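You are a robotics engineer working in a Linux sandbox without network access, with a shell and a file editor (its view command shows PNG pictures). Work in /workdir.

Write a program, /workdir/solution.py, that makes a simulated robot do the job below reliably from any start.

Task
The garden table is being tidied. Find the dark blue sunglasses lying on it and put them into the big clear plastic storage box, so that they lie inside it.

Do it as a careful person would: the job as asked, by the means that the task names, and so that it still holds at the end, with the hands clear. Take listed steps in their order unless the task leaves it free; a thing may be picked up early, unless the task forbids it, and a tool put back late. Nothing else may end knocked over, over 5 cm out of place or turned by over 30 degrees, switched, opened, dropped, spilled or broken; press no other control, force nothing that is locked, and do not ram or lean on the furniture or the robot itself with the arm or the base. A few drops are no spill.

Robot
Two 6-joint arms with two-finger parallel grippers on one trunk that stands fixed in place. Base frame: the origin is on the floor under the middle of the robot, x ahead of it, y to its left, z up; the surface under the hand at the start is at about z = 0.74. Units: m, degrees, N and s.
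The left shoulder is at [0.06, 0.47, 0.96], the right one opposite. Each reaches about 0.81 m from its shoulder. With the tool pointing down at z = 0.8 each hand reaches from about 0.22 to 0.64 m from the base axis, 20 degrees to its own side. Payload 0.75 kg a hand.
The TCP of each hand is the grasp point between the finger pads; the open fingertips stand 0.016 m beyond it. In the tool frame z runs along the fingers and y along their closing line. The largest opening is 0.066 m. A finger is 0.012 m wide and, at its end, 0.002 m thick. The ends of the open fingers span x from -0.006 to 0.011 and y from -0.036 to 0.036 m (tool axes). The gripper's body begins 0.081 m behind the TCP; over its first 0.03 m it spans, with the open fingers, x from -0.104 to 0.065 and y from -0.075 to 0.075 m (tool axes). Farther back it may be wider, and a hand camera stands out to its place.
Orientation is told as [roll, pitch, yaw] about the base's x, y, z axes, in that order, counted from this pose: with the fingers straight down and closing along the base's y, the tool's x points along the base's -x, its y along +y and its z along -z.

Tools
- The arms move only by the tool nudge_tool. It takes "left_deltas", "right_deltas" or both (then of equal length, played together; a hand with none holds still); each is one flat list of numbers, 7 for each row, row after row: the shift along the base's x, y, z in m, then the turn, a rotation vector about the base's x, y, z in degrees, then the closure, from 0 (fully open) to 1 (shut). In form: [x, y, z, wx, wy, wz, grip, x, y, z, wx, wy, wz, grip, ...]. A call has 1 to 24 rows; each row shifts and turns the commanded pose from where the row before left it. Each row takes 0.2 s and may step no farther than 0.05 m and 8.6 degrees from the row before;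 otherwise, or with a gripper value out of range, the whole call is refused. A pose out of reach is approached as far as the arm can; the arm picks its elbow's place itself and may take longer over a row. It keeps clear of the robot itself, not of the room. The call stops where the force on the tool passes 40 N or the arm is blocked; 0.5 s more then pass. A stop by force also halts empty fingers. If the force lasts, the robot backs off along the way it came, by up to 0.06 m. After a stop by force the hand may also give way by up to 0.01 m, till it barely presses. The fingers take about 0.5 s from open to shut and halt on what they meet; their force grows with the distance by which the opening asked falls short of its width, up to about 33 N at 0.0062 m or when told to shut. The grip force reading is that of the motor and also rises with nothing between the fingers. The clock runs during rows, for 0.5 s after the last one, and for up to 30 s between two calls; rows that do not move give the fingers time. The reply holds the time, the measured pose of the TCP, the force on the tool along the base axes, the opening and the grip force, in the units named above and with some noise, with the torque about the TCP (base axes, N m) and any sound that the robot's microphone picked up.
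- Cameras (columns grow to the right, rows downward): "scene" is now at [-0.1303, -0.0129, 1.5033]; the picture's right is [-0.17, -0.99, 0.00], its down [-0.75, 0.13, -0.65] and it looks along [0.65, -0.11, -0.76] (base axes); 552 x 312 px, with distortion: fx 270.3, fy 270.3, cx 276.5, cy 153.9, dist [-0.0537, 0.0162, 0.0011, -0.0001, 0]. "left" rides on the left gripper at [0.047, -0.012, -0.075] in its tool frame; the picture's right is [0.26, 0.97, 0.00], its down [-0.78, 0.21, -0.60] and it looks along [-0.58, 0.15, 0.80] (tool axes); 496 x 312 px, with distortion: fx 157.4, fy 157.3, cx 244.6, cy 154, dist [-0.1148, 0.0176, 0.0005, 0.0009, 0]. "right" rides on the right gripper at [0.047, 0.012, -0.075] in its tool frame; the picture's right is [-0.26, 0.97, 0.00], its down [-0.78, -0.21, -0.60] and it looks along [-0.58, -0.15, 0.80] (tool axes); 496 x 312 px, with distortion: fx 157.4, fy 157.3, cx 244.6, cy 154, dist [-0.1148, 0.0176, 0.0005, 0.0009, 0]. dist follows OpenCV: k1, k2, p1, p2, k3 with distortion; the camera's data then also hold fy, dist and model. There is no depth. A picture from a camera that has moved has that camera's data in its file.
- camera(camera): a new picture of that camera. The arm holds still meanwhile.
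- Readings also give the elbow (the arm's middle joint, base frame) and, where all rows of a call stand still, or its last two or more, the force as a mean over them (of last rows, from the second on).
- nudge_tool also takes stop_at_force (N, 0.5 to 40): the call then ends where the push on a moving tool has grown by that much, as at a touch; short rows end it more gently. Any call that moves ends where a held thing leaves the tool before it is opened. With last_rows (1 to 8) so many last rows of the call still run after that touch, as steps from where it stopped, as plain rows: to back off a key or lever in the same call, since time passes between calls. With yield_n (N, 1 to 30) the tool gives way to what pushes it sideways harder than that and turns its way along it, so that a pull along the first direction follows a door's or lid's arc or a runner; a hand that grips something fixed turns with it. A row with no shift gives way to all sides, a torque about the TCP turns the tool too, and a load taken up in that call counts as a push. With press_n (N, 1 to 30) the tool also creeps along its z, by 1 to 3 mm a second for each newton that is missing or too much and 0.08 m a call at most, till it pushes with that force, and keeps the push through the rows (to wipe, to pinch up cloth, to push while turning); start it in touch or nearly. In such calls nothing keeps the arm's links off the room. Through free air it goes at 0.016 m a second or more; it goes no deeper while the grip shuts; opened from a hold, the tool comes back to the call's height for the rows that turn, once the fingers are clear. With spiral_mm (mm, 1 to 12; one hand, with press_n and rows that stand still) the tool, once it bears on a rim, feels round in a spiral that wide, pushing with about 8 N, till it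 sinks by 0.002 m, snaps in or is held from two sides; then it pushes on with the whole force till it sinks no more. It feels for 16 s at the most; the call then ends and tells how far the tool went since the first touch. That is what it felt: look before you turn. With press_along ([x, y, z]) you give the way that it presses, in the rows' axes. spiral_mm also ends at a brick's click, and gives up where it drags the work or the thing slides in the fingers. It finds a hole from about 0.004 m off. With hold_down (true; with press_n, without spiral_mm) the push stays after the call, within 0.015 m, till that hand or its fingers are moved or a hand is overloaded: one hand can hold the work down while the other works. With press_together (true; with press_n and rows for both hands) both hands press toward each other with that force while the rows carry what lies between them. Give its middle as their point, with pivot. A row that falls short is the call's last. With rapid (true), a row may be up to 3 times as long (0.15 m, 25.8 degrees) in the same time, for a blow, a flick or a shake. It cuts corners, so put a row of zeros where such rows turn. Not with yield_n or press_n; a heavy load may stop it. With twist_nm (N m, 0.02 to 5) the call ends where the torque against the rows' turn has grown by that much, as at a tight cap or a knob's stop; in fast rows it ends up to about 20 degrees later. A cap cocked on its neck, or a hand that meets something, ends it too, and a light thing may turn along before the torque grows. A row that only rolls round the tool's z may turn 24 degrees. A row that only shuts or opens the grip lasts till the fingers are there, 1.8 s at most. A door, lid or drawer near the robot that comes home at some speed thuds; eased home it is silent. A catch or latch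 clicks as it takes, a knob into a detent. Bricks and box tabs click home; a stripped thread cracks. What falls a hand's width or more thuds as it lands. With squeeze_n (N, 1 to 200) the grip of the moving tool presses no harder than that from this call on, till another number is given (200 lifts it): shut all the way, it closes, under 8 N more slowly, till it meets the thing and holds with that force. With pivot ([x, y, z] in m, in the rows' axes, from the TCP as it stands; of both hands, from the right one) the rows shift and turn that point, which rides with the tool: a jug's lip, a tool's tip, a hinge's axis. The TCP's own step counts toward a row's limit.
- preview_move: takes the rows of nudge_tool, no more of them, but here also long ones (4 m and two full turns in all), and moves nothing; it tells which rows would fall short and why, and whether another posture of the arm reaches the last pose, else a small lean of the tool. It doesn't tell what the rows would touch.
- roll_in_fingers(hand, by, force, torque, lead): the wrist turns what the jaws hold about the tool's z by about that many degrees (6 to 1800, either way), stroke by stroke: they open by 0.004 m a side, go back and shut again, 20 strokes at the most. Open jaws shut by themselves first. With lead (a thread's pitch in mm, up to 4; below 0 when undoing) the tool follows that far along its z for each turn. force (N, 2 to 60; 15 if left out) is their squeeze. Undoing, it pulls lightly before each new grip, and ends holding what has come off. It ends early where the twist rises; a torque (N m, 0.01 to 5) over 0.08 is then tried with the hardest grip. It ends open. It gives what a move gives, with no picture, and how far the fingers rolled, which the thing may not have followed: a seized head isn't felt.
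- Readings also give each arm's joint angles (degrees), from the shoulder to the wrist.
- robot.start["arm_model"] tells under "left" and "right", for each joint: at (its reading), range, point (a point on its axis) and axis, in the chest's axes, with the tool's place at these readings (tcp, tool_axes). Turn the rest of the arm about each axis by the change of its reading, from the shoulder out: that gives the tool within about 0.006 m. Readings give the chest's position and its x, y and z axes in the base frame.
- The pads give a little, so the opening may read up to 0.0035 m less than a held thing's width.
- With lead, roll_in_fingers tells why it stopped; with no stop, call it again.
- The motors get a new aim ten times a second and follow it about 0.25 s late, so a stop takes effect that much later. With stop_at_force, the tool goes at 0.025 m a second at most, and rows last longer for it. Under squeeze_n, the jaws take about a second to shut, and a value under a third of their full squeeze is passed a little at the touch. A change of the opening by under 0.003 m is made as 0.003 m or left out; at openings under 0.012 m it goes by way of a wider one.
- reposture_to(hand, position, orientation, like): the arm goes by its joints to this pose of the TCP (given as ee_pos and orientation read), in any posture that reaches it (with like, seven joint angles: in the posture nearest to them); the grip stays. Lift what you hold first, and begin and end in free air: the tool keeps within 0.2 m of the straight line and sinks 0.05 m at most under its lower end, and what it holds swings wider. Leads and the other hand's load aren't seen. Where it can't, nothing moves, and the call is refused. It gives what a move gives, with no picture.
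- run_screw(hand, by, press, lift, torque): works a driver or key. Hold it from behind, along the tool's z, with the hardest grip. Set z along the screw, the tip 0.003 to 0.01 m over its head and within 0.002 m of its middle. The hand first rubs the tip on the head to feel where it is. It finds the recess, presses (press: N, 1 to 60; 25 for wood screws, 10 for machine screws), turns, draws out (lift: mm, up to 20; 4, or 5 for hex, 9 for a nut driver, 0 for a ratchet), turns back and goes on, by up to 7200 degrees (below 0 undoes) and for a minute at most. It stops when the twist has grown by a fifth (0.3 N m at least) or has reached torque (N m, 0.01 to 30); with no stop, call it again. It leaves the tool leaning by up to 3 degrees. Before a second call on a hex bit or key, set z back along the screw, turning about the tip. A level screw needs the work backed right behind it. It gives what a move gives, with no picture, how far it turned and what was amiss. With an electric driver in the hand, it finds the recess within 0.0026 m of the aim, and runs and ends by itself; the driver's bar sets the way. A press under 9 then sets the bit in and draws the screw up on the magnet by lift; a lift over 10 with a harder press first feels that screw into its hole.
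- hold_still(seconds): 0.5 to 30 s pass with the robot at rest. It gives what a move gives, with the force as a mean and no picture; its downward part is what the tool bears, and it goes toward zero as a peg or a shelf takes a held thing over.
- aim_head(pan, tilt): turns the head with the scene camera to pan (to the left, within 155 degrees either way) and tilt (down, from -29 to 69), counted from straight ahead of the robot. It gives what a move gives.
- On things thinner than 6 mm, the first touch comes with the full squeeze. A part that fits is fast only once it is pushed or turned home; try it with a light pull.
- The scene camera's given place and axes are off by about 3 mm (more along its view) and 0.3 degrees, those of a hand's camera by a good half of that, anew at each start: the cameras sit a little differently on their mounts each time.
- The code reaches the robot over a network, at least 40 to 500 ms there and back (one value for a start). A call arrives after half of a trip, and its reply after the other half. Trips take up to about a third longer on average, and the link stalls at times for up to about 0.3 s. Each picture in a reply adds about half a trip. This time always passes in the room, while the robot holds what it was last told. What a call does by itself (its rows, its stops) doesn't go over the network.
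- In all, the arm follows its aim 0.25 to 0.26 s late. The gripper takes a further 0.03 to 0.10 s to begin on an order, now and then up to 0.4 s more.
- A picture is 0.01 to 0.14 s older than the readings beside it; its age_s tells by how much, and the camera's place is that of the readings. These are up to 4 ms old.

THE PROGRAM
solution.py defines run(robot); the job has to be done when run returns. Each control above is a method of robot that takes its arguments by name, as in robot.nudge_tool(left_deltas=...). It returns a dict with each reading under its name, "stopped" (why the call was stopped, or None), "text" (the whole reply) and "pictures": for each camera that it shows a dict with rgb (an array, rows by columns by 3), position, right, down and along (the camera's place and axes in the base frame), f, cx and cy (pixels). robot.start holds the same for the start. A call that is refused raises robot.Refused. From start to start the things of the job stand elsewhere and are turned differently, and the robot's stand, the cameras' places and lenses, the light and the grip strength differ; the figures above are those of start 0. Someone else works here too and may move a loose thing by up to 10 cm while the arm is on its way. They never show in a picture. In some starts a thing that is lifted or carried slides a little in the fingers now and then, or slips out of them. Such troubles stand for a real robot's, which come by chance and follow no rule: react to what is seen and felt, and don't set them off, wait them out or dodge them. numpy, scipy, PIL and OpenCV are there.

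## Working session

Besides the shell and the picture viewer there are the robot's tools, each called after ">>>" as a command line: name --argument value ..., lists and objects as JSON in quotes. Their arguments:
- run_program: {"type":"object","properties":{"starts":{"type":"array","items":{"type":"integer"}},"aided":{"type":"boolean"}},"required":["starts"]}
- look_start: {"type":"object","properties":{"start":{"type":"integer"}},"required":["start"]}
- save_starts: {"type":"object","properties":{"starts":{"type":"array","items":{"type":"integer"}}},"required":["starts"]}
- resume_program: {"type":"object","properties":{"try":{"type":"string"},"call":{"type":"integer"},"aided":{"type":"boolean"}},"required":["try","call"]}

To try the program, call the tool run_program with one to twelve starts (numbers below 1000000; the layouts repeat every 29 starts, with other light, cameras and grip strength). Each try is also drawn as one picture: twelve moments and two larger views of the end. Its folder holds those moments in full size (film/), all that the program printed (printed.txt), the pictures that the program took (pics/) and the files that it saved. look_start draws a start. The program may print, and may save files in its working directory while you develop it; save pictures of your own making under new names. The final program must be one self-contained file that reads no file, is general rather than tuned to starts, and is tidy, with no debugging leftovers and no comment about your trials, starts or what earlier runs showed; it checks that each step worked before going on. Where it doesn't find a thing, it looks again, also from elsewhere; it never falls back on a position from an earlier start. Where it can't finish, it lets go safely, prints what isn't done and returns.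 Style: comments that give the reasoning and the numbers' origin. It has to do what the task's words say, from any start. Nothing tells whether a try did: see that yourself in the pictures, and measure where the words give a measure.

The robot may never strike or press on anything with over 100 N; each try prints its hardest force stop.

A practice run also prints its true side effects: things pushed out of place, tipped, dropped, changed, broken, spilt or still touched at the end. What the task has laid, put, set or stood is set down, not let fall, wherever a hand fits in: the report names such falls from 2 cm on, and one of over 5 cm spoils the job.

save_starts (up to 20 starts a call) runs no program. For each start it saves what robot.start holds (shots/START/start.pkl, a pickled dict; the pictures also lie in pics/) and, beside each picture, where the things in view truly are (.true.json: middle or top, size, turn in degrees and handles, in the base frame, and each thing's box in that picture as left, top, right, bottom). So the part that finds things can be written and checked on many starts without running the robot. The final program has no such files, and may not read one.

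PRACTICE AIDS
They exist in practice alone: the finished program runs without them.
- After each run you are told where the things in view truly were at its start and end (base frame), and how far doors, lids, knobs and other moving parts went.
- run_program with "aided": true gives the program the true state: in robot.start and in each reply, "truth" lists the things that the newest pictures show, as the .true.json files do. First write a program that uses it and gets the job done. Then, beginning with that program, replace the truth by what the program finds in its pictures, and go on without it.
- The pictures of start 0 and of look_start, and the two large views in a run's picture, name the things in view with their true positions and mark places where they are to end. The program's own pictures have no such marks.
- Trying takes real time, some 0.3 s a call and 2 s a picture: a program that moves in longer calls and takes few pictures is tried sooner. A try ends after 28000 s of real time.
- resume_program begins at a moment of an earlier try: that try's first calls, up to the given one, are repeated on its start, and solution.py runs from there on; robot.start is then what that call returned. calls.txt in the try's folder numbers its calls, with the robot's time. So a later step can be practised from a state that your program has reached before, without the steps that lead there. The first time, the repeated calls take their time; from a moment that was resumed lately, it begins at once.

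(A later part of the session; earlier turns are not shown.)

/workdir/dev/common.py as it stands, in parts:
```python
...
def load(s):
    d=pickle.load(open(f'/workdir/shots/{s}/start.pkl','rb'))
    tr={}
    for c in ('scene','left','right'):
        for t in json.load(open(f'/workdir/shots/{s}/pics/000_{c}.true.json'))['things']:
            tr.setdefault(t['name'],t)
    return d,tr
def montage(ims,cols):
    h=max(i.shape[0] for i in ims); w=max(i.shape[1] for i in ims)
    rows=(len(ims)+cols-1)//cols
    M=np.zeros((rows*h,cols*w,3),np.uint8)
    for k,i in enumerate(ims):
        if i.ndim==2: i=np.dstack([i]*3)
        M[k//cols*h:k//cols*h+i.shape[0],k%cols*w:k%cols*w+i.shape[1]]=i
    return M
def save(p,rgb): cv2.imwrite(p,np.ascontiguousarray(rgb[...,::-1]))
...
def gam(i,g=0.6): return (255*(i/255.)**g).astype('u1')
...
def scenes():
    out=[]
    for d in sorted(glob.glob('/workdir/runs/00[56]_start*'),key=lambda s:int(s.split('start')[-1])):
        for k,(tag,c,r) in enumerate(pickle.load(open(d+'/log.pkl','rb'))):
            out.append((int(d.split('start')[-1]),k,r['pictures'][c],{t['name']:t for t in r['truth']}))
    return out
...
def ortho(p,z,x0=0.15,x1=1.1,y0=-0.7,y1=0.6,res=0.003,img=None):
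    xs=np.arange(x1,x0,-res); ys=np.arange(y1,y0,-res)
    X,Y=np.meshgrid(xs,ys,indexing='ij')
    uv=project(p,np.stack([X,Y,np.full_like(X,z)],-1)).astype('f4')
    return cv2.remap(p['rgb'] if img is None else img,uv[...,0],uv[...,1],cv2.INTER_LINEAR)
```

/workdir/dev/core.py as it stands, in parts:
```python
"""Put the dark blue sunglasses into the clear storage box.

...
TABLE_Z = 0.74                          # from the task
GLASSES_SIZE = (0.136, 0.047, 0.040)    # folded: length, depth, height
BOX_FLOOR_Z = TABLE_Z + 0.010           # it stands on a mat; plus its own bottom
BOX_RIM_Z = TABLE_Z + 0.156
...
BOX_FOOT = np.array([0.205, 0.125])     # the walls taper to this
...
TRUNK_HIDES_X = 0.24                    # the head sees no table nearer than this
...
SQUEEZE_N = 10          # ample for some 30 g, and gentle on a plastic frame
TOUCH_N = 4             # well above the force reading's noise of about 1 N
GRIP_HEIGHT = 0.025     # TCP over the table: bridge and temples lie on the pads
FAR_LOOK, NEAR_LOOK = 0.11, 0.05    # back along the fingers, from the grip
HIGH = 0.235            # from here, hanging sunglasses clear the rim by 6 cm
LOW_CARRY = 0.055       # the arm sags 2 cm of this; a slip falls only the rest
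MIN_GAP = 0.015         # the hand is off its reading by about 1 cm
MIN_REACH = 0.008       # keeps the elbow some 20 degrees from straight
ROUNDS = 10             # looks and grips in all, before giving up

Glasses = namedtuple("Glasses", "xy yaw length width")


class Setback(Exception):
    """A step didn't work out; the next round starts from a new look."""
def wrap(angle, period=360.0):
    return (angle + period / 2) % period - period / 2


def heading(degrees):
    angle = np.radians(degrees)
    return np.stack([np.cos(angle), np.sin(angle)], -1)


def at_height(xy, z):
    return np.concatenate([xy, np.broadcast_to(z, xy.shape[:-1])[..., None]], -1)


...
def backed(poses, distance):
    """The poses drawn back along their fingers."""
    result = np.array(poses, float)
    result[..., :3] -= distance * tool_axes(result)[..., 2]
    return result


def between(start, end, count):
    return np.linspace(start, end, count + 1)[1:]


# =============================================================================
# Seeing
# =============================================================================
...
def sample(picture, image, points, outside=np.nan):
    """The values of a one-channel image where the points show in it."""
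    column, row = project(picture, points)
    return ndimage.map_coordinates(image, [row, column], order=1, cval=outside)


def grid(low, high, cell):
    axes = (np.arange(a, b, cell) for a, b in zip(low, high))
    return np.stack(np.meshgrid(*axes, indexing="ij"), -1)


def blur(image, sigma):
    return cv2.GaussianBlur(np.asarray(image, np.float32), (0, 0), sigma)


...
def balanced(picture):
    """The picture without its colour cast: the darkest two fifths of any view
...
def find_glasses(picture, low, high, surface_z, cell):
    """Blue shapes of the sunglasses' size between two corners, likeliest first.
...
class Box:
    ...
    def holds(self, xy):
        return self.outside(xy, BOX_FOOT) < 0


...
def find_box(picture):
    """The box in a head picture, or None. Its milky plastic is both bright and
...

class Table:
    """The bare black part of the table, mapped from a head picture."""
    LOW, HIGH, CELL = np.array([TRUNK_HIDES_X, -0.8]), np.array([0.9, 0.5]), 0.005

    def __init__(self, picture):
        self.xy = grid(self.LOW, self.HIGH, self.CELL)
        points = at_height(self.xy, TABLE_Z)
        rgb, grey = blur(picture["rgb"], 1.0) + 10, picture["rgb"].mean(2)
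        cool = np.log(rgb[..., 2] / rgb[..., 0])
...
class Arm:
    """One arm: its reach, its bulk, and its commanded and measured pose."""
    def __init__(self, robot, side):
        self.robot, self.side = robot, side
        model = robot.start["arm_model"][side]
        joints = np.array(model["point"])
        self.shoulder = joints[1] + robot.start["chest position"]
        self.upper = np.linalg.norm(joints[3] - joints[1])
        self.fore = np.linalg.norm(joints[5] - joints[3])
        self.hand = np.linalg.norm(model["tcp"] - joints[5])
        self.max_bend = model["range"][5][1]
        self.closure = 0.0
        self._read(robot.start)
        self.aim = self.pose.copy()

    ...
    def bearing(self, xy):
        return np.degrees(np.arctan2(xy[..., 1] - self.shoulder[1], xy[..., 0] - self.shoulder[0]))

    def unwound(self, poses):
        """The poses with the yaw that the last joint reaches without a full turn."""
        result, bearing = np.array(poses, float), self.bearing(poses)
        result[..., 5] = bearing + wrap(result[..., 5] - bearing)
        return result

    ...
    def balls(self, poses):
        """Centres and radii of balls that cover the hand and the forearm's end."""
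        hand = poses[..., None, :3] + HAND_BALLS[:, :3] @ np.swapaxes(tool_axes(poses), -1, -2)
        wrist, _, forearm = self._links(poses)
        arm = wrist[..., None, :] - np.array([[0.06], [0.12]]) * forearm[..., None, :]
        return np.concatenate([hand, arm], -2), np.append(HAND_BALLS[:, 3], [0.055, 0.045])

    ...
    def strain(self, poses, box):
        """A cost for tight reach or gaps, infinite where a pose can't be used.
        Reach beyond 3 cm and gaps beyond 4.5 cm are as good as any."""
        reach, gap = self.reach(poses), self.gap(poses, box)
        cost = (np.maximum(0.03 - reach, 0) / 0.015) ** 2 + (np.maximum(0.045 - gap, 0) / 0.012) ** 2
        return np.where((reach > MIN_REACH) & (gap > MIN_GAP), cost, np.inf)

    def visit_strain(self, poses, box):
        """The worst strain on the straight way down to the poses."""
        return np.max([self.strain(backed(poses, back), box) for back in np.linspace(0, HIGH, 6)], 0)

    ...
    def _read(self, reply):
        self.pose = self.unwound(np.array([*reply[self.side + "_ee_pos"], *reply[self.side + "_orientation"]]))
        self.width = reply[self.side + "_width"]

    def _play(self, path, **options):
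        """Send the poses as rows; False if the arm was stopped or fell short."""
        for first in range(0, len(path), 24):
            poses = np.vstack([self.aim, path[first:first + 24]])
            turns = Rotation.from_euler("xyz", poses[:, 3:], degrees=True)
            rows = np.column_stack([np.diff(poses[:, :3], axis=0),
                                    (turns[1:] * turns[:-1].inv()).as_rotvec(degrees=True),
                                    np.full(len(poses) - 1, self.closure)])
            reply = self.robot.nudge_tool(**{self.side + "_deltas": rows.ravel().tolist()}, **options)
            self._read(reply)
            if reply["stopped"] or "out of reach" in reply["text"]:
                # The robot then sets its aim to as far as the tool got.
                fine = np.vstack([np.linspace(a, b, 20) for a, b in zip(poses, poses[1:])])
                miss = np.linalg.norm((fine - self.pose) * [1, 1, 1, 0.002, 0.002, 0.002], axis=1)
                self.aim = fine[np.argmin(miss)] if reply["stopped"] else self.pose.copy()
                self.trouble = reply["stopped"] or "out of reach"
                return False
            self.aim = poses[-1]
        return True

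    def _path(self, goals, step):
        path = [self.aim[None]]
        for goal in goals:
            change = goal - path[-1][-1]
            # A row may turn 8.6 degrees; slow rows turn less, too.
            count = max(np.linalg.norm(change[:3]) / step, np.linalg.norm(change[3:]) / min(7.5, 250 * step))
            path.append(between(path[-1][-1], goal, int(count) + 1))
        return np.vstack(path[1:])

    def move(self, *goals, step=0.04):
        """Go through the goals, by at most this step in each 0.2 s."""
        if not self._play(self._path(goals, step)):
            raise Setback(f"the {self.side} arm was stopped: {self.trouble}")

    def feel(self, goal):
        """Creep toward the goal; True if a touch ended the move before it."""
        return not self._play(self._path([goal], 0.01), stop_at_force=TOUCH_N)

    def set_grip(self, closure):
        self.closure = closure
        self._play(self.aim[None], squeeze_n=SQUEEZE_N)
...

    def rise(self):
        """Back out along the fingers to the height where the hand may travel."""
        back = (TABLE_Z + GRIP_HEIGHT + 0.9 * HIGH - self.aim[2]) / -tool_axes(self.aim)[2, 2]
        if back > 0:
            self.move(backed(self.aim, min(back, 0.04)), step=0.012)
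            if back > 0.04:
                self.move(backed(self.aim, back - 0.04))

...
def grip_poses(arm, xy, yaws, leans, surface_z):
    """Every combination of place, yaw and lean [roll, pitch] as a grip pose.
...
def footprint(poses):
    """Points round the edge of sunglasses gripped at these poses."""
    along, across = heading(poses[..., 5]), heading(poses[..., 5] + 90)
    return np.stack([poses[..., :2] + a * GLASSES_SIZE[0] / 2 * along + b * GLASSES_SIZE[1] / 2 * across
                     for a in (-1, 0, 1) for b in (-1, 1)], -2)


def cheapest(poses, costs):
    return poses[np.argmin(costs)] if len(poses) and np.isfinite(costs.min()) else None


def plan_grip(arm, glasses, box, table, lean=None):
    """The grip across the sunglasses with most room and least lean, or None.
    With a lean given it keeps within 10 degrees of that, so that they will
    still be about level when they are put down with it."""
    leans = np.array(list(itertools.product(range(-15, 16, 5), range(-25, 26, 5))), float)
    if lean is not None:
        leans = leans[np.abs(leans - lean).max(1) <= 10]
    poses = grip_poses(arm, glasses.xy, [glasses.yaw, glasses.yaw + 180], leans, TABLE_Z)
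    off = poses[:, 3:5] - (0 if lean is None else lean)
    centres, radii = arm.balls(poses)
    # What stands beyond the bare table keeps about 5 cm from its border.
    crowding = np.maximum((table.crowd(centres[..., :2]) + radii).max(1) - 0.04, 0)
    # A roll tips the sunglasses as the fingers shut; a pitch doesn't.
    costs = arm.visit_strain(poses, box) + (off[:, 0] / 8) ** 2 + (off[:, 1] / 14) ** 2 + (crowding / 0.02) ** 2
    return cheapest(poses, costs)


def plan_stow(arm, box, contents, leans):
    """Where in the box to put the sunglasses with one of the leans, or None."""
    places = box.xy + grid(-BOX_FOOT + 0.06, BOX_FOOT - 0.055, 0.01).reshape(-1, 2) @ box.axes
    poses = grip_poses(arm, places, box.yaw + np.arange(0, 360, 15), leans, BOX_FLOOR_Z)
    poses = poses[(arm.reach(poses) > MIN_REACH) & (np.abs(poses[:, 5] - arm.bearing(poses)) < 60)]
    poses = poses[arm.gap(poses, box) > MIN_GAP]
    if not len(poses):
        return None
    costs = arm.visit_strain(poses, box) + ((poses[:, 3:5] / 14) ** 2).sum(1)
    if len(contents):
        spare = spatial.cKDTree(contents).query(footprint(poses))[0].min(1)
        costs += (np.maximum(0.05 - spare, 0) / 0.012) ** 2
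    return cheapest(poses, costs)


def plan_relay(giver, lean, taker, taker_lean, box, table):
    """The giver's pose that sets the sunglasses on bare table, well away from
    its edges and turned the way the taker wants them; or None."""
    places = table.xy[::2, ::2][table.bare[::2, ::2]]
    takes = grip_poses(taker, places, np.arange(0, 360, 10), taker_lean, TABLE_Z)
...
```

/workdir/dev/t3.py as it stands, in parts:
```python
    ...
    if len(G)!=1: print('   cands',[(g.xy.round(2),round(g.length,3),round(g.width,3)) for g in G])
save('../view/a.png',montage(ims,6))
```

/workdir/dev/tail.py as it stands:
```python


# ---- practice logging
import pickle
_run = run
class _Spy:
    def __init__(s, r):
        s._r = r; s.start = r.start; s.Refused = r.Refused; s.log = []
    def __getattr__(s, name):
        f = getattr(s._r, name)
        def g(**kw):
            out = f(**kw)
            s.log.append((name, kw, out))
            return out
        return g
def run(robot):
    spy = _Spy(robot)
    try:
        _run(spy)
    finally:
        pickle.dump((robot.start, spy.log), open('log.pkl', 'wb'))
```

View /workdir/view/a.png

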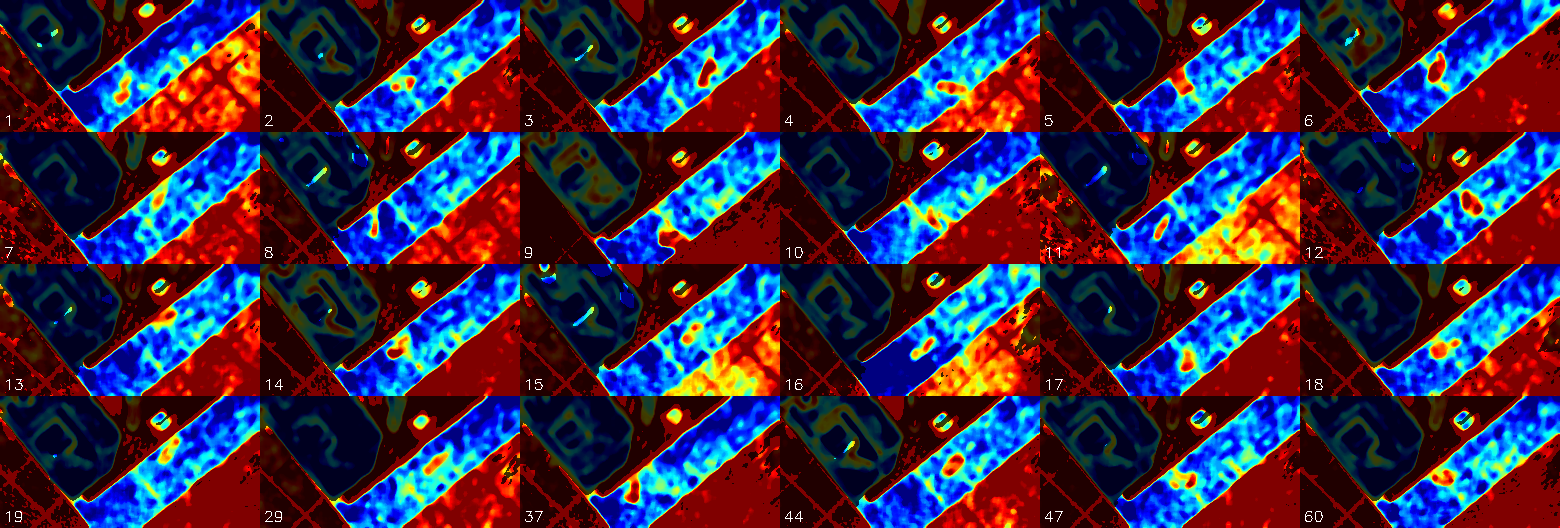

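```bash
cd /workdir/dev && cp core.py core_v1.py && cat > edit1.py <<'EOF'
s=open('core.py').read()
a=s.index('class Table:'); b=s.index('# =============================================================================\n# Moving')
s=s[:a]+'''def box_contents(picture, box):
    """Points of the box's floor that something lies on. The empty floor is
    pale; what lies on it is coloured or dark."""
    xy = box.xy + grid(-BOX_FOOT, BOX_FOOT + 0.005, 0.005) @ box.axes
    rgb, points = balanced(picture), at_height(xy, BOX_FLOOR_Z)
    most = sample(picture, rgb.max(2), points, 0.0)
    least = sample(picture, rgb.min(2), points, 0.0)
    taken = (least < 0.75 * most) | (most < 0.35 * np.median(most))
    return xy[ndimage.binary_opening(taken, np.ones((3, 3)))]


def bare_places(picture, xy):
    """Which places of a grid show the black table top."""
    points = at_height(xy, TABLE_Z)
    rgb, grey = blur(picture["rgb"], 1.0) + 10, picture["rgb"].mean(2)
    cool = np.log(rgb[..., 2] / rgb[..., 0])
    cool = sample(picture, cool - np.median(cool), points, -1.0)
    light = np.log(sample(picture, rgb[..., 1], points, 255.0))
    speckle = blur(np.abs(blur(grey, 0.5) - blur(grey, 1.5)), 1.2)
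    speckle = np.log(sample(picture, speckle, points, 255.0) + 0.01)
    # Shaded paving is as dark as the table, but speckled and warmer. The
    # weights give these cues a like spread; in them the two lie over 1 apart.
    unlike = ndimage.median_filter(speckle - 0.7 * light - 8 * np.minimum(cool, 0.1), 7)
    dark = light < np.percentile(light, 12) + 1.0
    return dark & (unlike < np.percentile(unlike[dark], 30) + 0.55)


def best_stretch(positions, votes, cell):
    """The range of positions with the most votes: their sum, its start and end."""
    totals = np.cumsum(np.bincount(1 + ((positions - positions.min()) / cell).astype(int), votes))
    gains = np.triu(totals - totals[:, None])
    first, last = np.unravel_index(np.argmax(gains), gains.shape)
    return gains.max(), positions.min() + first * cell, positions.min() + last * cell


class Table:
    """The bare strip of the table, as the rectangle that best fits a head picture.
    Its own axes run along it and across it, toward the side of the box."""

    def __init__(self, picture, box):
        cell = 0.005
        xy = grid((TRUNK_HIDES_X, -0.8), (0.9, 0.5), cell)
        votes, xy = np.where(bare_places(picture, xy), 1.0, -1.0).ravel(), xy.reshape(-1, 2)
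        (_, near, far), yaw = max((best_stretch(xy @ heading(yaw + 90), votes, cell), yaw) for yaw in range(180))
        if box.xy @ heading(yaw + 90) < near:
            near, far, yaw = -far, -near, yaw + 180
        if far - near < GLASSES_SIZE[0]:
            raise Setback("no bare table is in view")
        self.axes = heading(np.array([yaw, yaw + 90]))
        along, across = (xy @ self.axes.T).T
        strip = (near < across) & (across < far)
        _, start, end = best_stretch(along[strip], votes[strip], cell)
        self.low, self.high = np.array([start, near]), np.array([end, far])

    def places(self, cell):
        return grid(self.low, self.high, cell).reshape(-1, 2) @ self.axes

    def room(self, xy):
        """Distance to the border of the bare table; negative off it."""
        own = xy @ self.axes.T
        return np.minimum(own - self.low, self.high - own).min(-1)

    def crowd(self, xy):
        """How far a place lies beyond the bare strip, among the other things."""
        return xy @ self.axes[1] - self.high[1]


'''+s[b:]

s=s.replace('''        self.closure = 0.0
        self._read(robot.start)''','''        self.closure = 0.0
        self._read(robot.start)''')
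s=s.replace('''        Reach beyond 3 cm and gaps beyond 4.5 cm are as good as any."""
        reach, gap = self.reach(poses), self.gap(poses, box)
        cost = (np.maximum(0.03 - reach, 0) / 0.015) ** 2''','''        Beyond 4.5 cm, either is as good as any."""
        reach, gap = self.reach(poses), self.gap(poses, box)
        cost = (np.maximum(0.045 - reach, 0) / 0.015) ** 2''')
a=s.index('    def _play(self'); b=s.index('    def rise(self)')
s=s[:a]+'''    def _play(self, path, **options):
        """Send the poses as rows, 24 to a call; a stop is a setback."""
        for first in range(0, len(path), 24):
            poses = np.vstack([self.aim, path[first:first + 24]])
            turns = Rotation.from_euler("xyz", poses[:, 3:], degrees=True)
            rows = np.column_stack([np.diff(poses[:, :3], axis=0),
                                    (turns[1:] * turns[:-1].inv()).as_rotvec(degrees=True),
                                    np.full(len(poses) - 1, self.closure)])
            reply = self.robot.nudge_tool(**{self.side + "_deltas": rows.ravel().tolist()}, **options)
            self._read(reply)
            # In both cases the robot sets its aim to as far as the tool got.
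            if reply["stopped"]:
                fine = np.vstack([np.linspace(a, b, 20) for a, b in zip(poses, poses[1:])])
                miss = np.linalg.norm((fine - self.pose) * [1, 1, 1, 0.002, 0.002, 0.002], axis=1)
                self.aim = fine[np.argmin(miss)]
                raise Setback(reply["stopped"])
            if "out of reach" in reply["text"]:
                self.aim = self.pose.copy()
                raise Setback(f"a pose was out of the {self.side} arm's reach")
            self.aim = poses[-1]

    def move(self, *goals, step=0.04):
        """Go through the goals, by at most this step in each 0.2 s."""
        path = [self.aim[None]]
        for goal in goals:
            change = goal - path[-1][-1]
            # A row may turn 8.6 degrees; slow rows turn less, too.
            count = max(np.linalg.norm(change[:3]) / step, np.linalg.norm(change[3:]) / min(7.5, 250 * step))
            path.append(between(path[-1][-1], goal, int(count) + 1))
        self._play(np.vstack(path[1:]))

    def lower(self, goal):
        """Go on down, slowly, till the reading is the goal; returns by how much
        the hand was held back. The reading trails the aim alike all the way.

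        The joints' friction swings the force reading by 10 N and more, which
        hides a light touch. But they give by 2 mm for each newton, which shows.
        """
        self.move(goal + np.append((self.aim - self.pose)[:3], [0, 0, 0]), step=0.01)
        return self.pose[2] - goal[2]

    def set_grip(self, closure):
        """The row lasts till the fingers are there."""
        self.closure = closure
        self._play(self.aim[None], squeeze_n=SQUEEZE_N)

    def holds_glasses(self):
        """Shut on them, the fingers stand apart by their depth or, if they lie
        on their face, by the 3 mm that the crossed temples leave."""
        return self.closure > 0 and 0.001 < self.width < 0.058

    def look(self):
        return self.robot.camera(camera=self.side)["pictures"][self.side]

'''+s[b:]

a=s.index('def cheapest(')
s=s[:a]+'''def cheapest(poses, costs):
    """The plan of least cost; that cost is infinite where there is none."""
    return Plan(costs.min(), poses[np.argmin(costs)]) if len(poses) else Plan(np.inf, None)


def leans_near(lean):
    """Leans within 10 degrees of one: held with that, the sunglasses are then
    still about level. Without one, all that leave the fingers pointing down."""
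    leans = np.array(list(itertools.product(range(-15, 16, 5), range(-25, 26, 5))), float)
    return leans if lean is None else leans[np.abs(leans - lean).max(1) <= 10]


def lean_cost(off):
    """A roll tips the sunglasses as the fingers shut or open; a pitch doesn't."""
    return ((off / [8, 14]) ** 2).sum(-1)


def plan_grip(arm, glasses, box, table, lean=None):
    """The grip across the sunglasses with most room, and nearest to the lean."""
    poses = grip_poses(arm, glasses.xy, [glasses.yaw, glasses.yaw + 180], leans_near(lean), TABLE_Z)
    centres, radii = arm.balls(poses)
    # What stands beyond the bare table keeps about 5 cm from its border.
    crowding = np.maximum((table.crowd(centres[..., :2]) + radii).max(1) - 0.04, 0)
    costs = lean_cost(poses[:, 3:5] - (0 if lean is None else lean)) + (crowding / 0.02) ** 2
    return cheapest(poses, costs + arm.visit_strain(poses, box))


def plan_stow(arm, box, contents, lean=None):
    """Where on the box's free floor to put the sunglasses, held with a lean.
    Without one, the hand pitches away from its shoulder as the reach asks."""
    leans = [(0, pitch) for pitch in range(0, -26, -5)] if lean is None else leans_near(lean)
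    places = box.xy + grid(-BOX_FOOT + 0.06, BOX_FOOT - 0.055, 0.01).reshape(-1, 2) @ box.axes
    yaws = box.yaw + np.arange(0, 360, 15)
    poses = grip_poses(arm, places, yaws[np.abs(wrap(yaws - arm.bearing(box.xy))) < 50], leans, BOX_FLOOR_Z)
    poses = poses[arm.reach(poses) > MIN_REACH]
    poses = poses[arm.gap(poses, box) > MIN_GAP] if len(poses) else poses
    if not len(poses):
        return Plan(np.inf, None)
    costs = arm.visit_strain(poses, box) + lean_cost(poses[:, 3:5] - (0 if lean is None else lean))
    if len(contents):
        spare = spatial.cKDTree(contents).query(footprint(poses))[0].min(1)
        costs += (np.maximum(0.05 - spare, 0) / 0.012) ** 2
    return cheapest(poses, costs)


def plan_relay(giver, lean, taker, taker_lean, box, table):
    """The giver's pose that sets the sunglasses on bare table, well away from
    its edges, in the head's view and turned the way the taker wants them."""
    takes = grip_poses(taker, table.places(0.01), np.arange(0, 360, 10), taker_lean, TABLE_Z)
    corners = footprint(takes)
    room = np.minimum(table.room(corners), corners[..., 0] - TRUNK_HIDES_X).min(1)
    fit = (room > 0.01) & (taker.reach(takes) > MIN_REACH) & (np.abs(takes[:, 5] - taker.bearing(takes)) < 35)
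    if not fit.any():
        return Plan(np.inf, None)
    takes = takes[fit]
    costs = taker.visit_strain(takes, box) + (np.maximum(0.06 - room[fit], 0) / 0.02) ** 2
    gives = np.vstack([takes, takes + [0, 0, 0, 0, 0, 180]])
    gives[:, 2:5] = grip_poses(giver, (0, 0), 0, lean, TABLE_Z)[0, 2:5]
    gives = giver.unwound(gives)
    return cheapest(gives, np.tile(costs, 2) + giver.visit_strain(gives, box))


def plan_carry(arm, start, end, box, table):
    """A point on the low way between two poses that keeps the hand off the box
    and the sunglasses over the table. It may swerve, and may make the turn
    early or late."""
    middle, change = (start + end) / 2, end - start
    aside = heading(np.degrees(np.arctan2(change[1], change[0])) + 90)
    choices = np.array(list(itertools.product(np.linspace(-0.09, 0.09, 7), (-0.5, -0.25, 0, 0.25, 0.5))))
    vias = np.tile(middle, (len(choices), 1))
    vias[:, :2] += choices[:, :1] * aside
    vias[:, 5] += choices[:, 1] * change[5]
    ways = np.array([np.vstack([between(start, via, 10), between(via, end, 10)]) for via in vias])
    sagged = ways - [0, 0, 0.02, 0, 0, 0]
    costs = (arm.strain(sagged, box).mean(1) + ((choices / [0.15, 1.0]) ** 2).sum(1)
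             + ((np.maximum(0.07 - table.room(ways[..., :2]), 0) / 0.03) ** 2).mean(1))
    return cheapest(vias, costs)


# =============================================================================
# The job
# =============================================================================
class Job:
    # Pan and tilt. The first view holds all the table that is in reach.
    HEAD_VIEWS = ((0, 47), (-20, 52), (20, 47))

    def __init__(self, robot):
        self.robot = robot
        self.arms = [Arm(robot, "left"), Arm(robot, "right")]
        self.head = None
        self.box = self.table = self.contents = None
        self.stower = self.stow_pose = None     # the arm that reaches the box, and where
        self.taken_at = None                    # the pose of the latest grip

    # ---- looking
    def head_picture(self, view):
        if view != self.head:
            self.robot.aim_head(pan=view[0], tilt=view[1])
            self.head = view
        return self.robot.camera(camera="scene")["pictures"]["scene"]

    def park(self, but=None):
        for arm in self.arms:
            if arm is not but:
                arm.park()

    def survey(self):
        """Clear the view, map box and table, and choose the arm for the box.
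        Returns the picture that showed them."""
        self.park()
        for view in self.HEAD_VIEWS:
            picture = self.head_picture(view)
            box = find_box(picture)
            if box:
                break
        else:
            raise Setback("the box is not in view")
        self.box, self.table, self.contents = box, Table(picture, box), box_contents(picture, box)
        plan, self.stower = min(((plan_stow(arm, box, self.contents), arm) for arm in self.arms),
                                key=lambda option: option[0].cost)
        if np.isinf(plan.cost):
            raise Setback("no arm reaches the floor of the box")
        self.stow_pose = plan.pose
        return picture

    def more_views(self):
        """Pictures from elsewhere: by the turned head, then by each hand from
        above, looking ahead and across the strip that the trunk hides."""
        for view in self.HEAD_VIEWS[1:]:
            yield self.head_picture(view)
        for arm in self.arms:
            self.park(but=arm)
            side = np.sign(arm.shoulder[1])
            for yaw in (0, -90 * side):
                # Half a metre from the shoulder, and well above the box's rim.
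                arm.move(np.array([0.38, 0.17 * side, BOX_RIM_Z + 0.14, 0, 0, yaw]))
                yield arm.look()

    def find_on_table(self, pictures):
        """The sunglasses in the first picture that shows them on or by the bare
        table, and not through the box; or None."""
        for picture in pictures:
            for glasses in find_glasses(picture, (0.12, -0.8), (0.9, 0.5), TABLE_Z, 0.003):
                if self.table.room(glasses.xy) > -0.15 and not self.box.holds(glasses.xy):
                    return glasses
        return None

    def look_near(self, arm, xy, surface_z):
        """The sunglasses in the hand's camera that are nearest a place, or None."""
        found = find_glasses(arm.look(), xy - 0.25, xy + 0.25, surface_z, 0.0015)
        return min(found, key=lambda glasses: np.linalg.norm(glasses.xy - xy), default=None)

    def seen_in_box(self, pose, back):
        """Look into the box from `back` above a pose: do the sunglasses lie there?"""
        self.park(but=self.stower)
        self.stower.move(backed(pose, back), step=0.03)
        glasses = self.look_near(self.stower, pose[:2], BOX_FLOOR_Z)
        print("in box", glasses)
        return glasses is not None and self.box.holds(glasses.xy)

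    # ---- handling
    def choose(self, glasses):
        """The arm, its grip, and where it is to take the sunglasses: into the
        box (None), or to a pose on the table for the arm that reaches the box."""
        lean = self.stow_pose[3:5]
        direct = plan_grip(self.stower, glasses, self.box, self.table, lean)
        options = [(direct.cost, self.stower, direct.pose, None)]
        for giver in self.arms:
            grip = plan_grip(giver, glasses, self.box, self.table)
            if RELAY_COST + grip.cost < direct.cost:
                relay = plan_relay(giver, grip.pose[3:5], self.stower, lean, self.box, self.table)
                options.append((RELAY_COST + grip.cost + relay.cost, giver, grip.pose, relay.pose))
        print("options", [(round(o[0], 1), o[1].side, o[3] is not None) for o in options])
        cost, *choice = min(options, key=lambda option: option[0])
        if np.isinf(cost):
            raise Setback("no arm can take the sunglasses where they lie")
        return choice

    def home_in(self, arm, grip):
        """Go down in stages, each time correcting the grip from the hand's camera.
        Returns the sunglasses as last seen and the grip, or None for the grip if
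        they lie too far from where it was planned: someone may have moved them."""
        for back, tolerance in STAGES:
            held = arm.lower(backed(grip, back))
            if held > 0.012 and back < GLASSES_SIZE[2]:
                raise Setback("a finger met something on the way down")
            glasses = self.look_near(arm, grip[:2], TABLE_Z)
            if glasses is None:
                raise Setback("the sunglasses are not under the hand")
            shift, turn = glasses.xy - grip[:2], wrap(glasses.yaw - grip[5], 180)
            along, across = heading(grip[5] + np.array([0, 90])) @ shift
            print(f"stage {back} held {held:.4f} along {along:.4f} across {across:.4f} turn {turn:.1f} size {glasses.length:.3f} {glasses.width:.3f}")
            grip = grip + [*shift, 0, 0, 0, turn]
            if (abs(along) > 0.03 or abs(across) > tolerance or abs(turn) > 20
                    or arm.reach(grip) < MIN_REACH / 2 or arm.gap(grip, self.box) < MIN_GAP / 2):
                return glasses, None
        return glasses, grip

    def pick(self, glasses):
        """Grip the sunglasses; returns the arm and the relay pose or None."""
        for _ in range(3):
            arm, grip, relay = self.choose(glasses)
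            self.park(but=arm)
            arm.rise()
            arm.move(backed(grip, HIGH), backed(grip, STAGES[0][0] + 0.03))
            glasses, grip = self.home_in(arm, grip)
            if grip is not None:
                break
        else:
            raise Setback("the sunglasses keep changing place")
        held = arm.lower(grip)
        self.taken_at = grip
        arm.set_grip(1.0)
        print(f"grip held {held:.4f} width {arm.width}")
        arm.look()
        if not arm.holds_glasses():
            raise Setback("the fingers didn't shut on the sunglasses")
        return arm, relay

    def carry(self, arm, *goals, step):
        arm.move(*goals, step=step)
        if not arm.holds_glasses():
            raise Setback("the sunglasses slipped out of the fingers")

    def set_down(self, arm, pose):
        """Lower the sunglasses until they bear on something, and let go."""
        self.carry(arm, backed(pose, 0.035), step=0.015)
        # The hand's height is known to about 1 cm; 4 mm held back are 2 N.
        for beyond in (0.005, 0.012, 0.019, 0.026):
            held = arm.lower(backed(pose, -beyond))
            print(f"set beyond {beyond} held {held:.4f}")
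            if held > 0.004:
                break
        else:
            raise Setback("nothing bears the sunglasses")
        arm.look()
        arm.set_grip(0.0)
        arm.move(backed(arm.aim, 0.06), step=0.012)

    def relay(self, arm, pose):
        """Take the sunglasses to the pose, low over the table if there is a way."""
        up = np.array([0, 0, LOW_CARRY, 0, 0, 0])
        via = plan_carry(arm, arm.aim + up, pose + up, self.box, self.table)
        self.carry(arm, arm.aim + up, step=0.015)
        if np.isfinite(via.cost):
            self.carry(arm, via.pose, pose + up, step=0.025)
        else:
            self.lift_over(arm, pose)
        self.set_down(arm, pose)

    def lift_over(self, arm, pose):
        arm.rise()
        self.carry(arm, backed(pose, HIGH), step=0.03)

    def stow(self, arm):
        """Set the held sunglasses down in the box; True if they are seen there."""
        plan = plan_stow(arm, self.box, self.contents, self.taken_at[3:5])
        if np.isinf(plan.cost):
            raise Setback("held like this, the sunglasses don't go into the box")
        self.lift_over(arm, plan.pose)
        box = find_box(self.head_picture(self.HEAD_VIEWS[0]))
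        print("box", self.box.xy.round(3), round(self.box.yaw, 1), box and (box.xy.round(3), round(box.yaw, 1)))
        arm.look()
        self.carry(arm, backed(plan.pose, 0.1), step=0.02)
        self.set_down(arm, plan.pose)
        return self.seen_in_box(plan.pose, 0.13)

    def empty_hands(self):
        """Open the hands; what one still holds first goes back where it lay."""
        for arm in self.arms:
            if arm.closure:
                arm.set_grip(1.0)       # after a slip the fingers need time to shut
            if arm.holds_glasses():
                self.lift_over(arm, self.taken_at)
                self.set_down(arm, self.taken_at)
            elif arm.width < 0.06:
                arm.set_grip(0.0)

    def round(self):
        """Look, and take the next step; True once the sunglasses lie in the box."""
        self.empty_hands()
        glasses = self.find_on_table(itertools.chain([self.survey()], self.more_views()))
        if glasses is None:
            # If they have been in a hand, they may be in the box already.
            if self.taken_at is not None and self.seen_in_box(self.stow_pose, HIGH):
                return True
            raise Setback("the sunglasses are not in view")
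        arm, relay = self.pick(glasses)
        if relay is None:
            return self.stow(arm)
        self.relay(arm, relay)
        return False

    def attempt(self, step):
        """Run a step; None after a setback."""
        try:
            return step()
        except (Setback, self.robot.Refused) as trouble:
            print("Setback:", trouble)
            return None

    def run(self):
        done = any(self.attempt(self.round) for _ in range(ROUNDS))
        self.attempt(self.empty_hands)
        self.attempt(self.park)
        print("The sunglasses lie in the box." if done else "Not done: the sunglasses were not seen to lie in the box.")


def run(robot):
    Job(robot).run()
'''
s=s.replace('''TOUCH_N = 4             # well above the force reading's noise of about 1 N
''','')
s=s.replace('''FAR_LOOK, NEAR_LOOK = 0.11, 0.05    # back along the fingers, from the grip
''','''# Looks on the way down: how far back from the grip, and how far aside the
# sunglasses may turn out to lie. At the last, the fingertips straddle them.
STAGES = ((0.11, 0.03), (0.05, 0.015), (0.02, 0.01))
''')
s=s.replace('''MIN_REACH = 0.008       # keeps the elbow some 20 degrees from straight
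''','''MIN_REACH = 0.015       # any straighter, the arm's friction reads as a 40 N push
RELAY_COST = 2          # a second grip, against the plans' costs of about 1
''')
s=s.replace('''Glasses = namedtuple("Glasses", "xy yaw length width")
''','''Glasses = namedtuple("Glasses", "xy yaw length width")
Plan = namedtuple("Plan", "cost pose")
''')
open('core.py','w').write(s)
EOF
python edit1.py && cat > t1.py <<'EOF'
from common import *
import core as K, time, types
ims=[]
for s,k,p,tr in scenes():
    if k: continue
    d,_=load(s%29 if s%29<20 else 0)
    job=K.Job(types.SimpleNamespace(start=d)); job.park=lambda **k:None; job.head_picture=lambda v:p
    t=time.time(); job.survey(); box=job.box
    g=job.find_on_table([p]); t1=time.time()-t
    arm,grip,relay=job.choose(g); t2=time.time()-t-t1
    L=job.stower; stow=job.stow_pose
    t=time.time(); st2=K.plan_stow(L,box,job.contents,stow[3:5]).pose; t3=time.time()-t
    off=tr['clear storage box']['centre'][0]-.609
    uv=lambda q:(((q[0]-off-.095)+(q[1]-off+.095))/1.414,((q[0]-off-.095)-(q[1]-off+.095))/1.414)
    T=job.table; C=np.array([[T.low[0],T.low[1]],[T.high[0],T.low[1]],[T.high[0],T.high[1]],[T.low[0],T.high[1]]])@T.axes
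    txt=f"{s} {arm.side} lean {grip[3:].round()} gap {arm.gap(grip,box):.3f} | "
    if relay is not None: txt+=f"relay uv {np.round(uv(relay),2)} yaw {relay[5]:.0f} gap {arm.gap(relay,box):.3f} | "
    print(txt+f"stow ab {((stow[:2]-box.xy)@box.axes.T).round(2)} {stow[3:].round()} {st2[3:].round()} gap {L.gap(st2,box):.3f} reach {L.reach(st2):.3f} t {t1:.1f} {t2:.1f} {t3:.1f}")
    im=gam(ortho(p,.74,x0=.2,x1=.9,y0=-.6,y1=.4,res=.003)); px=lambda q:(int((.4-q[1])/.003),int((.9-q[0])/.003))
    cv2.polylines(im,[np.array([px(c) for c in C])],True,(255,0,0))
    for q in job.contents[::3]: cv2.circle(im,px(q),0,(255,0,255))
    for a,q,col in ((arm,grip,(0,255,0)),(arm,relay,(255,255,0)),(L,st2,(0,120,0))):
        if q is None: continue
        C,r=a.balls(q)
        for c,rr in zip(C[6:14],r[6:14]): cv2.circle(im,px(c),int(rr/.003),col)
        f=K.footprint(q); cv2.polylines(im,[np.array([px(f[i]) for i in (0,1,5,4)])],True,(0,0,255))
    cv2.putText(im,'%d'%(s),(5,225),0,0.6,(255,255,0),2); ims.append(im)
save('../view/a.png',montage(ims,6))
EOF
python t1.py | paste - -
```

```text
options [(np.float64(inf), 'left', False), (np.float64(2.1), 'right', True)]	1 right lean [  0.   0. 148.] gap 0.109 | relay uv [0.11 0.17] yaw -50 gap 0.130 | stow ab [-0.08  0.01] [  0. -15. -22.] [  0. -20. -37.] gap 0.038 reach 0.035 t 0.7 0.5 0.6
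options [(np.float64(inf), 'left', False), (np.float64(3.2), 'right', True)]	2 right lean [  0.   0. -90.] gap 0.084 | relay uv [0.18 0.13] yaw -80 gap 0.057 | stow ab [-0.08  0.  ] [  0. -10. -36.] [  0. -15. -66.] gap 0.045 reach 0.052 t 0.7 0.4 0.8
options [(np.float64(inf), 'left', False), (np.float64(3.4), 'right', True)]	3 right lean [  0.   0. -27.] gap 0.252 | relay uv [0.18 0.12] yaw 90 gap 0.055 | stow ab [-0.08  0.02] [  0. -10. -21.] [  0. -15. -66.] gap 0.045 reach 0.043 t 0.6 0.4 0.7
options [(np.float64(inf), 'left', False), (np.float64(2.2), 'right', True)]	4 right lean [ 0.  0. 77.] gap 0.167 | relay uv [0.16 0.15] yaw 90 gap 0.075 | stow ab [-0.09 -0.  ] [  0. -15. -67.] [  0. -15. -67.] gap 0.045 reach 0.042 t 0.6 0.4 0.8
options [(np.float64(inf), 'left', False), (np.float64(3.8), 'right', True)]	5 right lean [  0. -10.  43.] gap 0.041 | relay uv [0.17 0.13] yaw 90 gap 0.076 | stow ab [-0.08  0.  ] [  0. -10. -37.] [  0. -15. -67.] gap 0.045 reach 0.048 t 0.6 0.4 0.8
options [(np.float64(inf), 'left', False), (np.float64(2.4), 'right', True)]	6 right lean [ -5.   0. 156.] gap 0.109 | relay uv [0.13 0.14] yaw 110 gap 0.104 | stow ab [-0.08 -0.01] [  0. -15. -36.] [  0. -20. -36.] gap 0.038 reach 0.041 t 0.6 0.5 0.7
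options [(np.float64(inf), 'left', False), (np.float64(3.7), 'right', True)]	7 right lean [  0.   5. 153.] gap 0.124 | relay uv [0.18 0.13] yaw -80 gap 0.062 | stow ab [-0.08  0.01] [  0. -10. -38.] [  0. -15. -38.] gap 0.041 reach 0.055 t 0.7 0.4 0.8
options [(np.float64(2.5), 'left', False)]	8 left lean [-10. -25.  -3.] gap 0.039 | stow ab [-0.08 -0.  ] [  0. -15. -37.] [  0. -15. -37.] gap 0.041 reach 0.039 t 0.7 0.0 0.7
options [(np.float64(inf), 'left', False), (np.float64(3.3), 'right', True)]	9 right lean [ 0.  0. 73.] gap 0.108 | relay uv [0.17 0.12] yaw 90 gap 0.058 | stow ab [-0.09  0.  ] [  0. -10. -51.] [  0. -15. -66.] gap 0.045 reach 0.053 t 0.6 0.4 0.8
options [(np.float64(inf), 'left', False), (np.float64(2.0), 'right', True)]	10 right lean [ 0.  0. 57.] gap 0.153 | relay uv [0.15 0.14] yaw -80 gap 0.087 | stow ab [-0.08 -0.01] [  0. -15. -36.] [  0. -15. -36.] gap 0.041 reach 0.047 t 0.6 0.4 0.9
options [(np.float64(3.5), 'left', False), (np.float64(2.0), 'right', True)]	11 right lean [  0.   0. 153.] gap 0.063 | relay uv [0.15 0.15] yaw -80 gap 0.088 | stow ab [-0.08 -0.01] [  0. -15. -36.] [  0. -15. -36.] gap 0.041 reach 0.040 t 0.6 0.5 0.7
options [(np.float64(inf), 'left', False), (np.float64(3.2), 'right', True)]	12 right lean [ 0.  0. 38.] gap 0.175 | relay uv [0.17 0.13] yaw 90 gap 0.059 | stow ab [-0.08  0.02] [  0. -10. -21.] [  0. -15. -36.] gap 0.047 reach 0.049 t 0.6 0.4 0.7
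options [(np.float64(inf), 'left', False), (np.float64(2.8), 'right', True)]	13 right lean [ -5.   5. 124.] gap 0.122 | relay uv [0.16 0.15] yaw 90 gap 0.076 | stow ab [-0.09 -0.01] [  0. -15. -66.] [  0. -15. -66.] gap 0.045 reach 0.042 t 0.6 0.4 0.8
options [(np.float64(inf), 'left', False), (np.float64(2.3), 'right', True)]	14 right lean [  0.   0. -49.] gap 0.052 | relay uv [0.17 0.14] yaw 90 gap 0.071 | stow ab [-0.09 -0.  ] [  0. -15. -67.] [  0. -15. -67.] gap 0.045 reach 0.044 t 0.6 0.4 0.9
options [(np.float64(inf), 'left', False), (np.float64(2.3), 'right', True)]	15 right lean [  0.   0. 130.] gap 0.182 | relay uv [0.16 0.15] yaw 90 gap 0.070 | stow ab [-0.08 -0.01] [  0. -15. -66.] [  0. -15. -66.] gap 0.047 reach 0.041 t 0.6 0.4 0.9
options [(np.float64(inf), 'left', False), (np.float64(2.0), 'right', True)]	16 right lean [  0.   0. 126.] gap 0.112 | relay uv [0.15 0.14] yaw -80 gap 0.087 | stow ab [-0.08 -0.01] [  0. -15. -37.] [  0. -15. -37.] gap 0.041 reach 0.037 t 0.7 0.5 0.8
options [(np.float64(inf), 'left', False), (np.float64(2.6), 'right', True)]	17 right lean [  0.   0. 162.] gap 0.144 | relay uv [0.18 0.12] yaw 90 gap 0.057 | stow ab [-0.09  0.01] [  0. -10. -39.] [  0. -15. -69.] gap 0.041 reach 0.054 t 0.8 0.4 1.4
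options [(np.float64(inf), 'left', False), (np.float64(2.3), 'right', True)]	18 right lean [ 0.  0. 96.] gap 0.063 | relay uv [0.17 0.14] yaw 90 gap 0.070 | stow ab [-0.08 -0.01] [  0. -15. -37.] [  0. -15. -37.] gap 0.041 reach 0.044 t 0.6 0.4 0.8
options [(np.float64(inf), 'left', False), (np.float64(3.6), 'right', True)]	19 right lean [  0.  10. 143.] gap 0.168 | relay uv [0.18 0.13] yaw -80 gap 0.067 | stow ab [-0.08  0.  ] [  0. -10. -37.] [  0. -15. -67.] gap 0.045 reach 0.048 t 0.6 0.4 0.7
options [(np.float64(inf), 'left', False), (np.float64(3.8), 'right', True)]	29 right lean [  0.   0. 133.] gap 0.193 | relay uv [0.17 0.11] yaw 90 gap 0.064 | stow ab [-0.08  0.01] [  0. -10. -37.] [  0. -15. -67.] gap 0.045 reach 0.048 t 0.6 0.3 0.7
options [(np.float64(2.4), 'left', False)]	37 left lean [ -5. -25.   0.] gap 0.044 | stow ab [-0.08 -0.  ] [  0. -15. -37.] [  0. -15. -37.] gap 0.041 reach 0.047 t 0.6 0.0 0.8
options [(np.float64(inf), 'left', False), (np.float64(3.7), 'right', True)]	44 right lean [  0.   0. 131.] gap 0.178 | relay uv [0.17 0.12] yaw 90 gap 0.053 | stow ab [-0.08  0.02] [  0. -10. -21.] [  0. -15. -66.] gap 0.045 reach 0.048 t 0.6 0.4 0.8
options [(np.float64(inf), 'left', False), (np.float64(2.2), 'right', True)]	47 right lean [ 0.  0. 99.] gap 0.074 | relay uv [0.17 0.15] yaw -80 gap 0.073 | stow ab [-0.08 -0.  ] [  0. -15. -36.] [  0. -15. -36.] gap 0.041 reach 0.046 t 0.6 0.4 0.8
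options [(np.float64(inf), 'left', False), (np.float64(2.4), 'right', True)]	60 right lean [  0.   0. -96.] gap 0.076 | relay uv [0.16 0.15] yaw 90 gap 0.073 | stow ab [-0.08 -0.01] [  0. -15. -36.] [  0. -15. -36.] gap 0.041 reach 0.045 t 0.6 0.4 0.9
```

View /workdir/view/a.png

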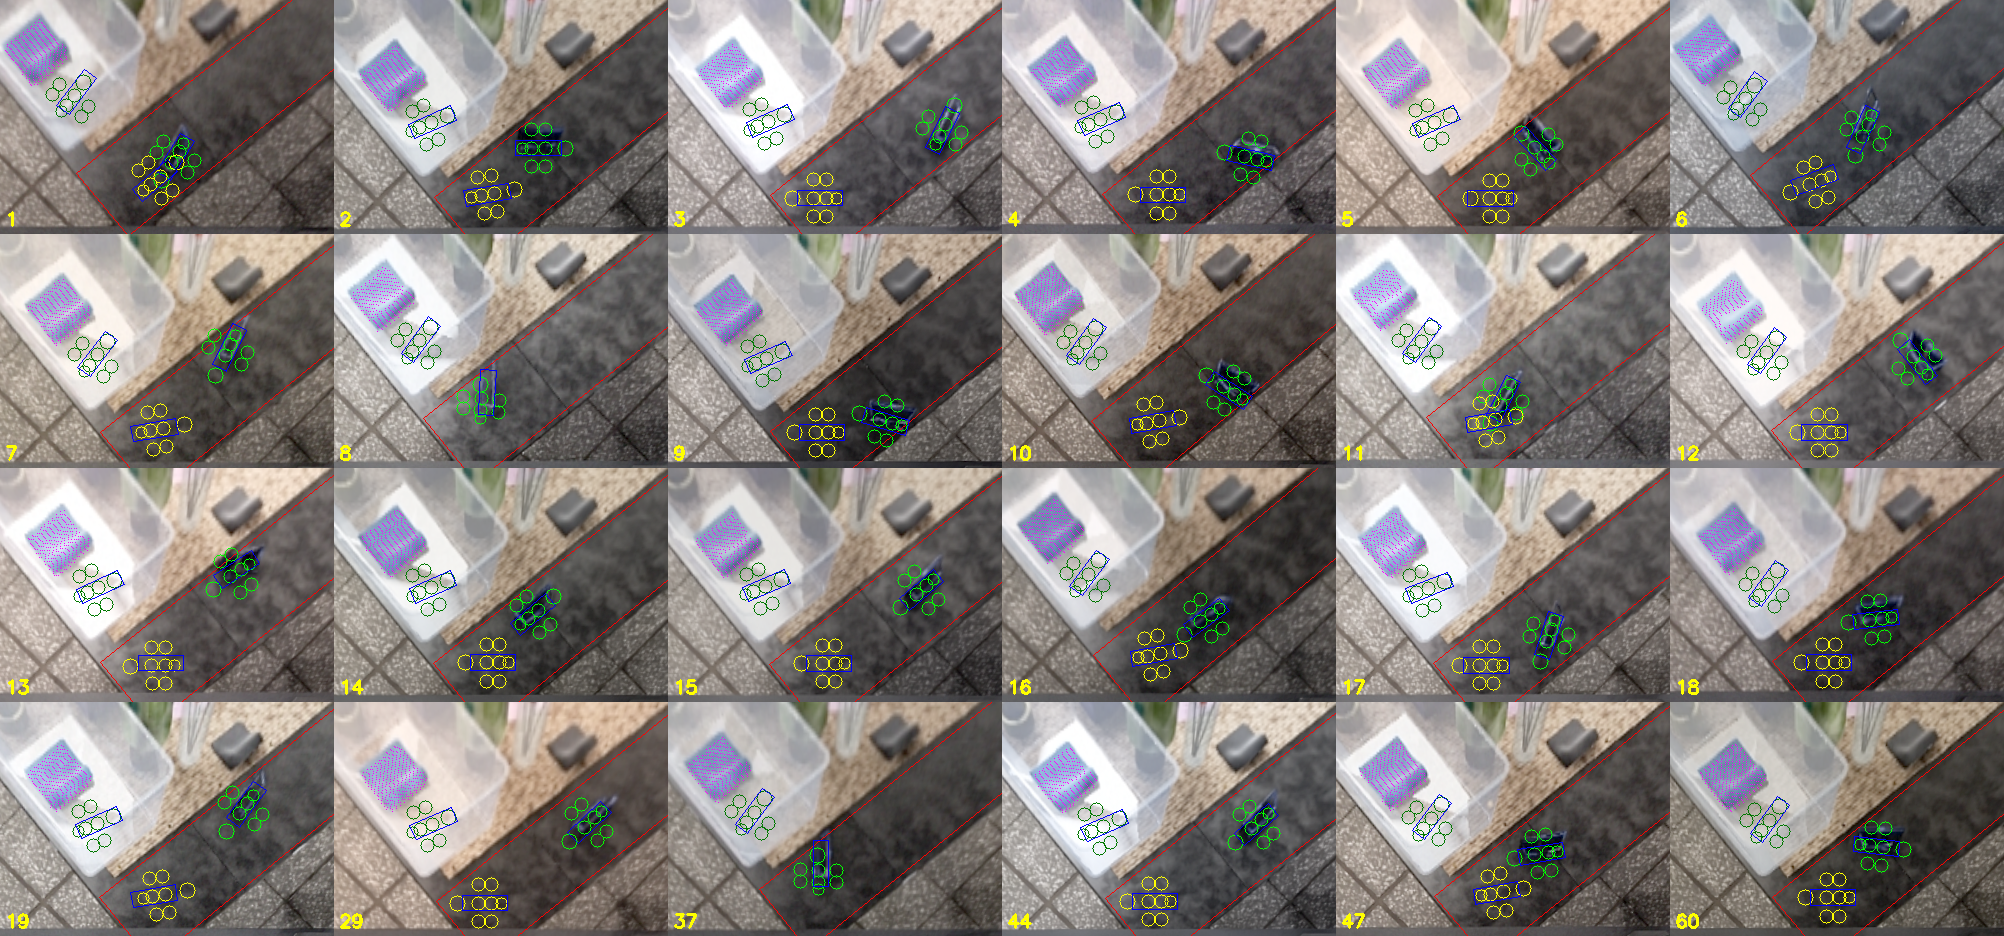

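```bash
cd /workdir && cat dev/core.py dev/tail.py > solution.py && python -c "import ast;ast.parse(open('solution.py').read())"
```

```text
(no output)
```

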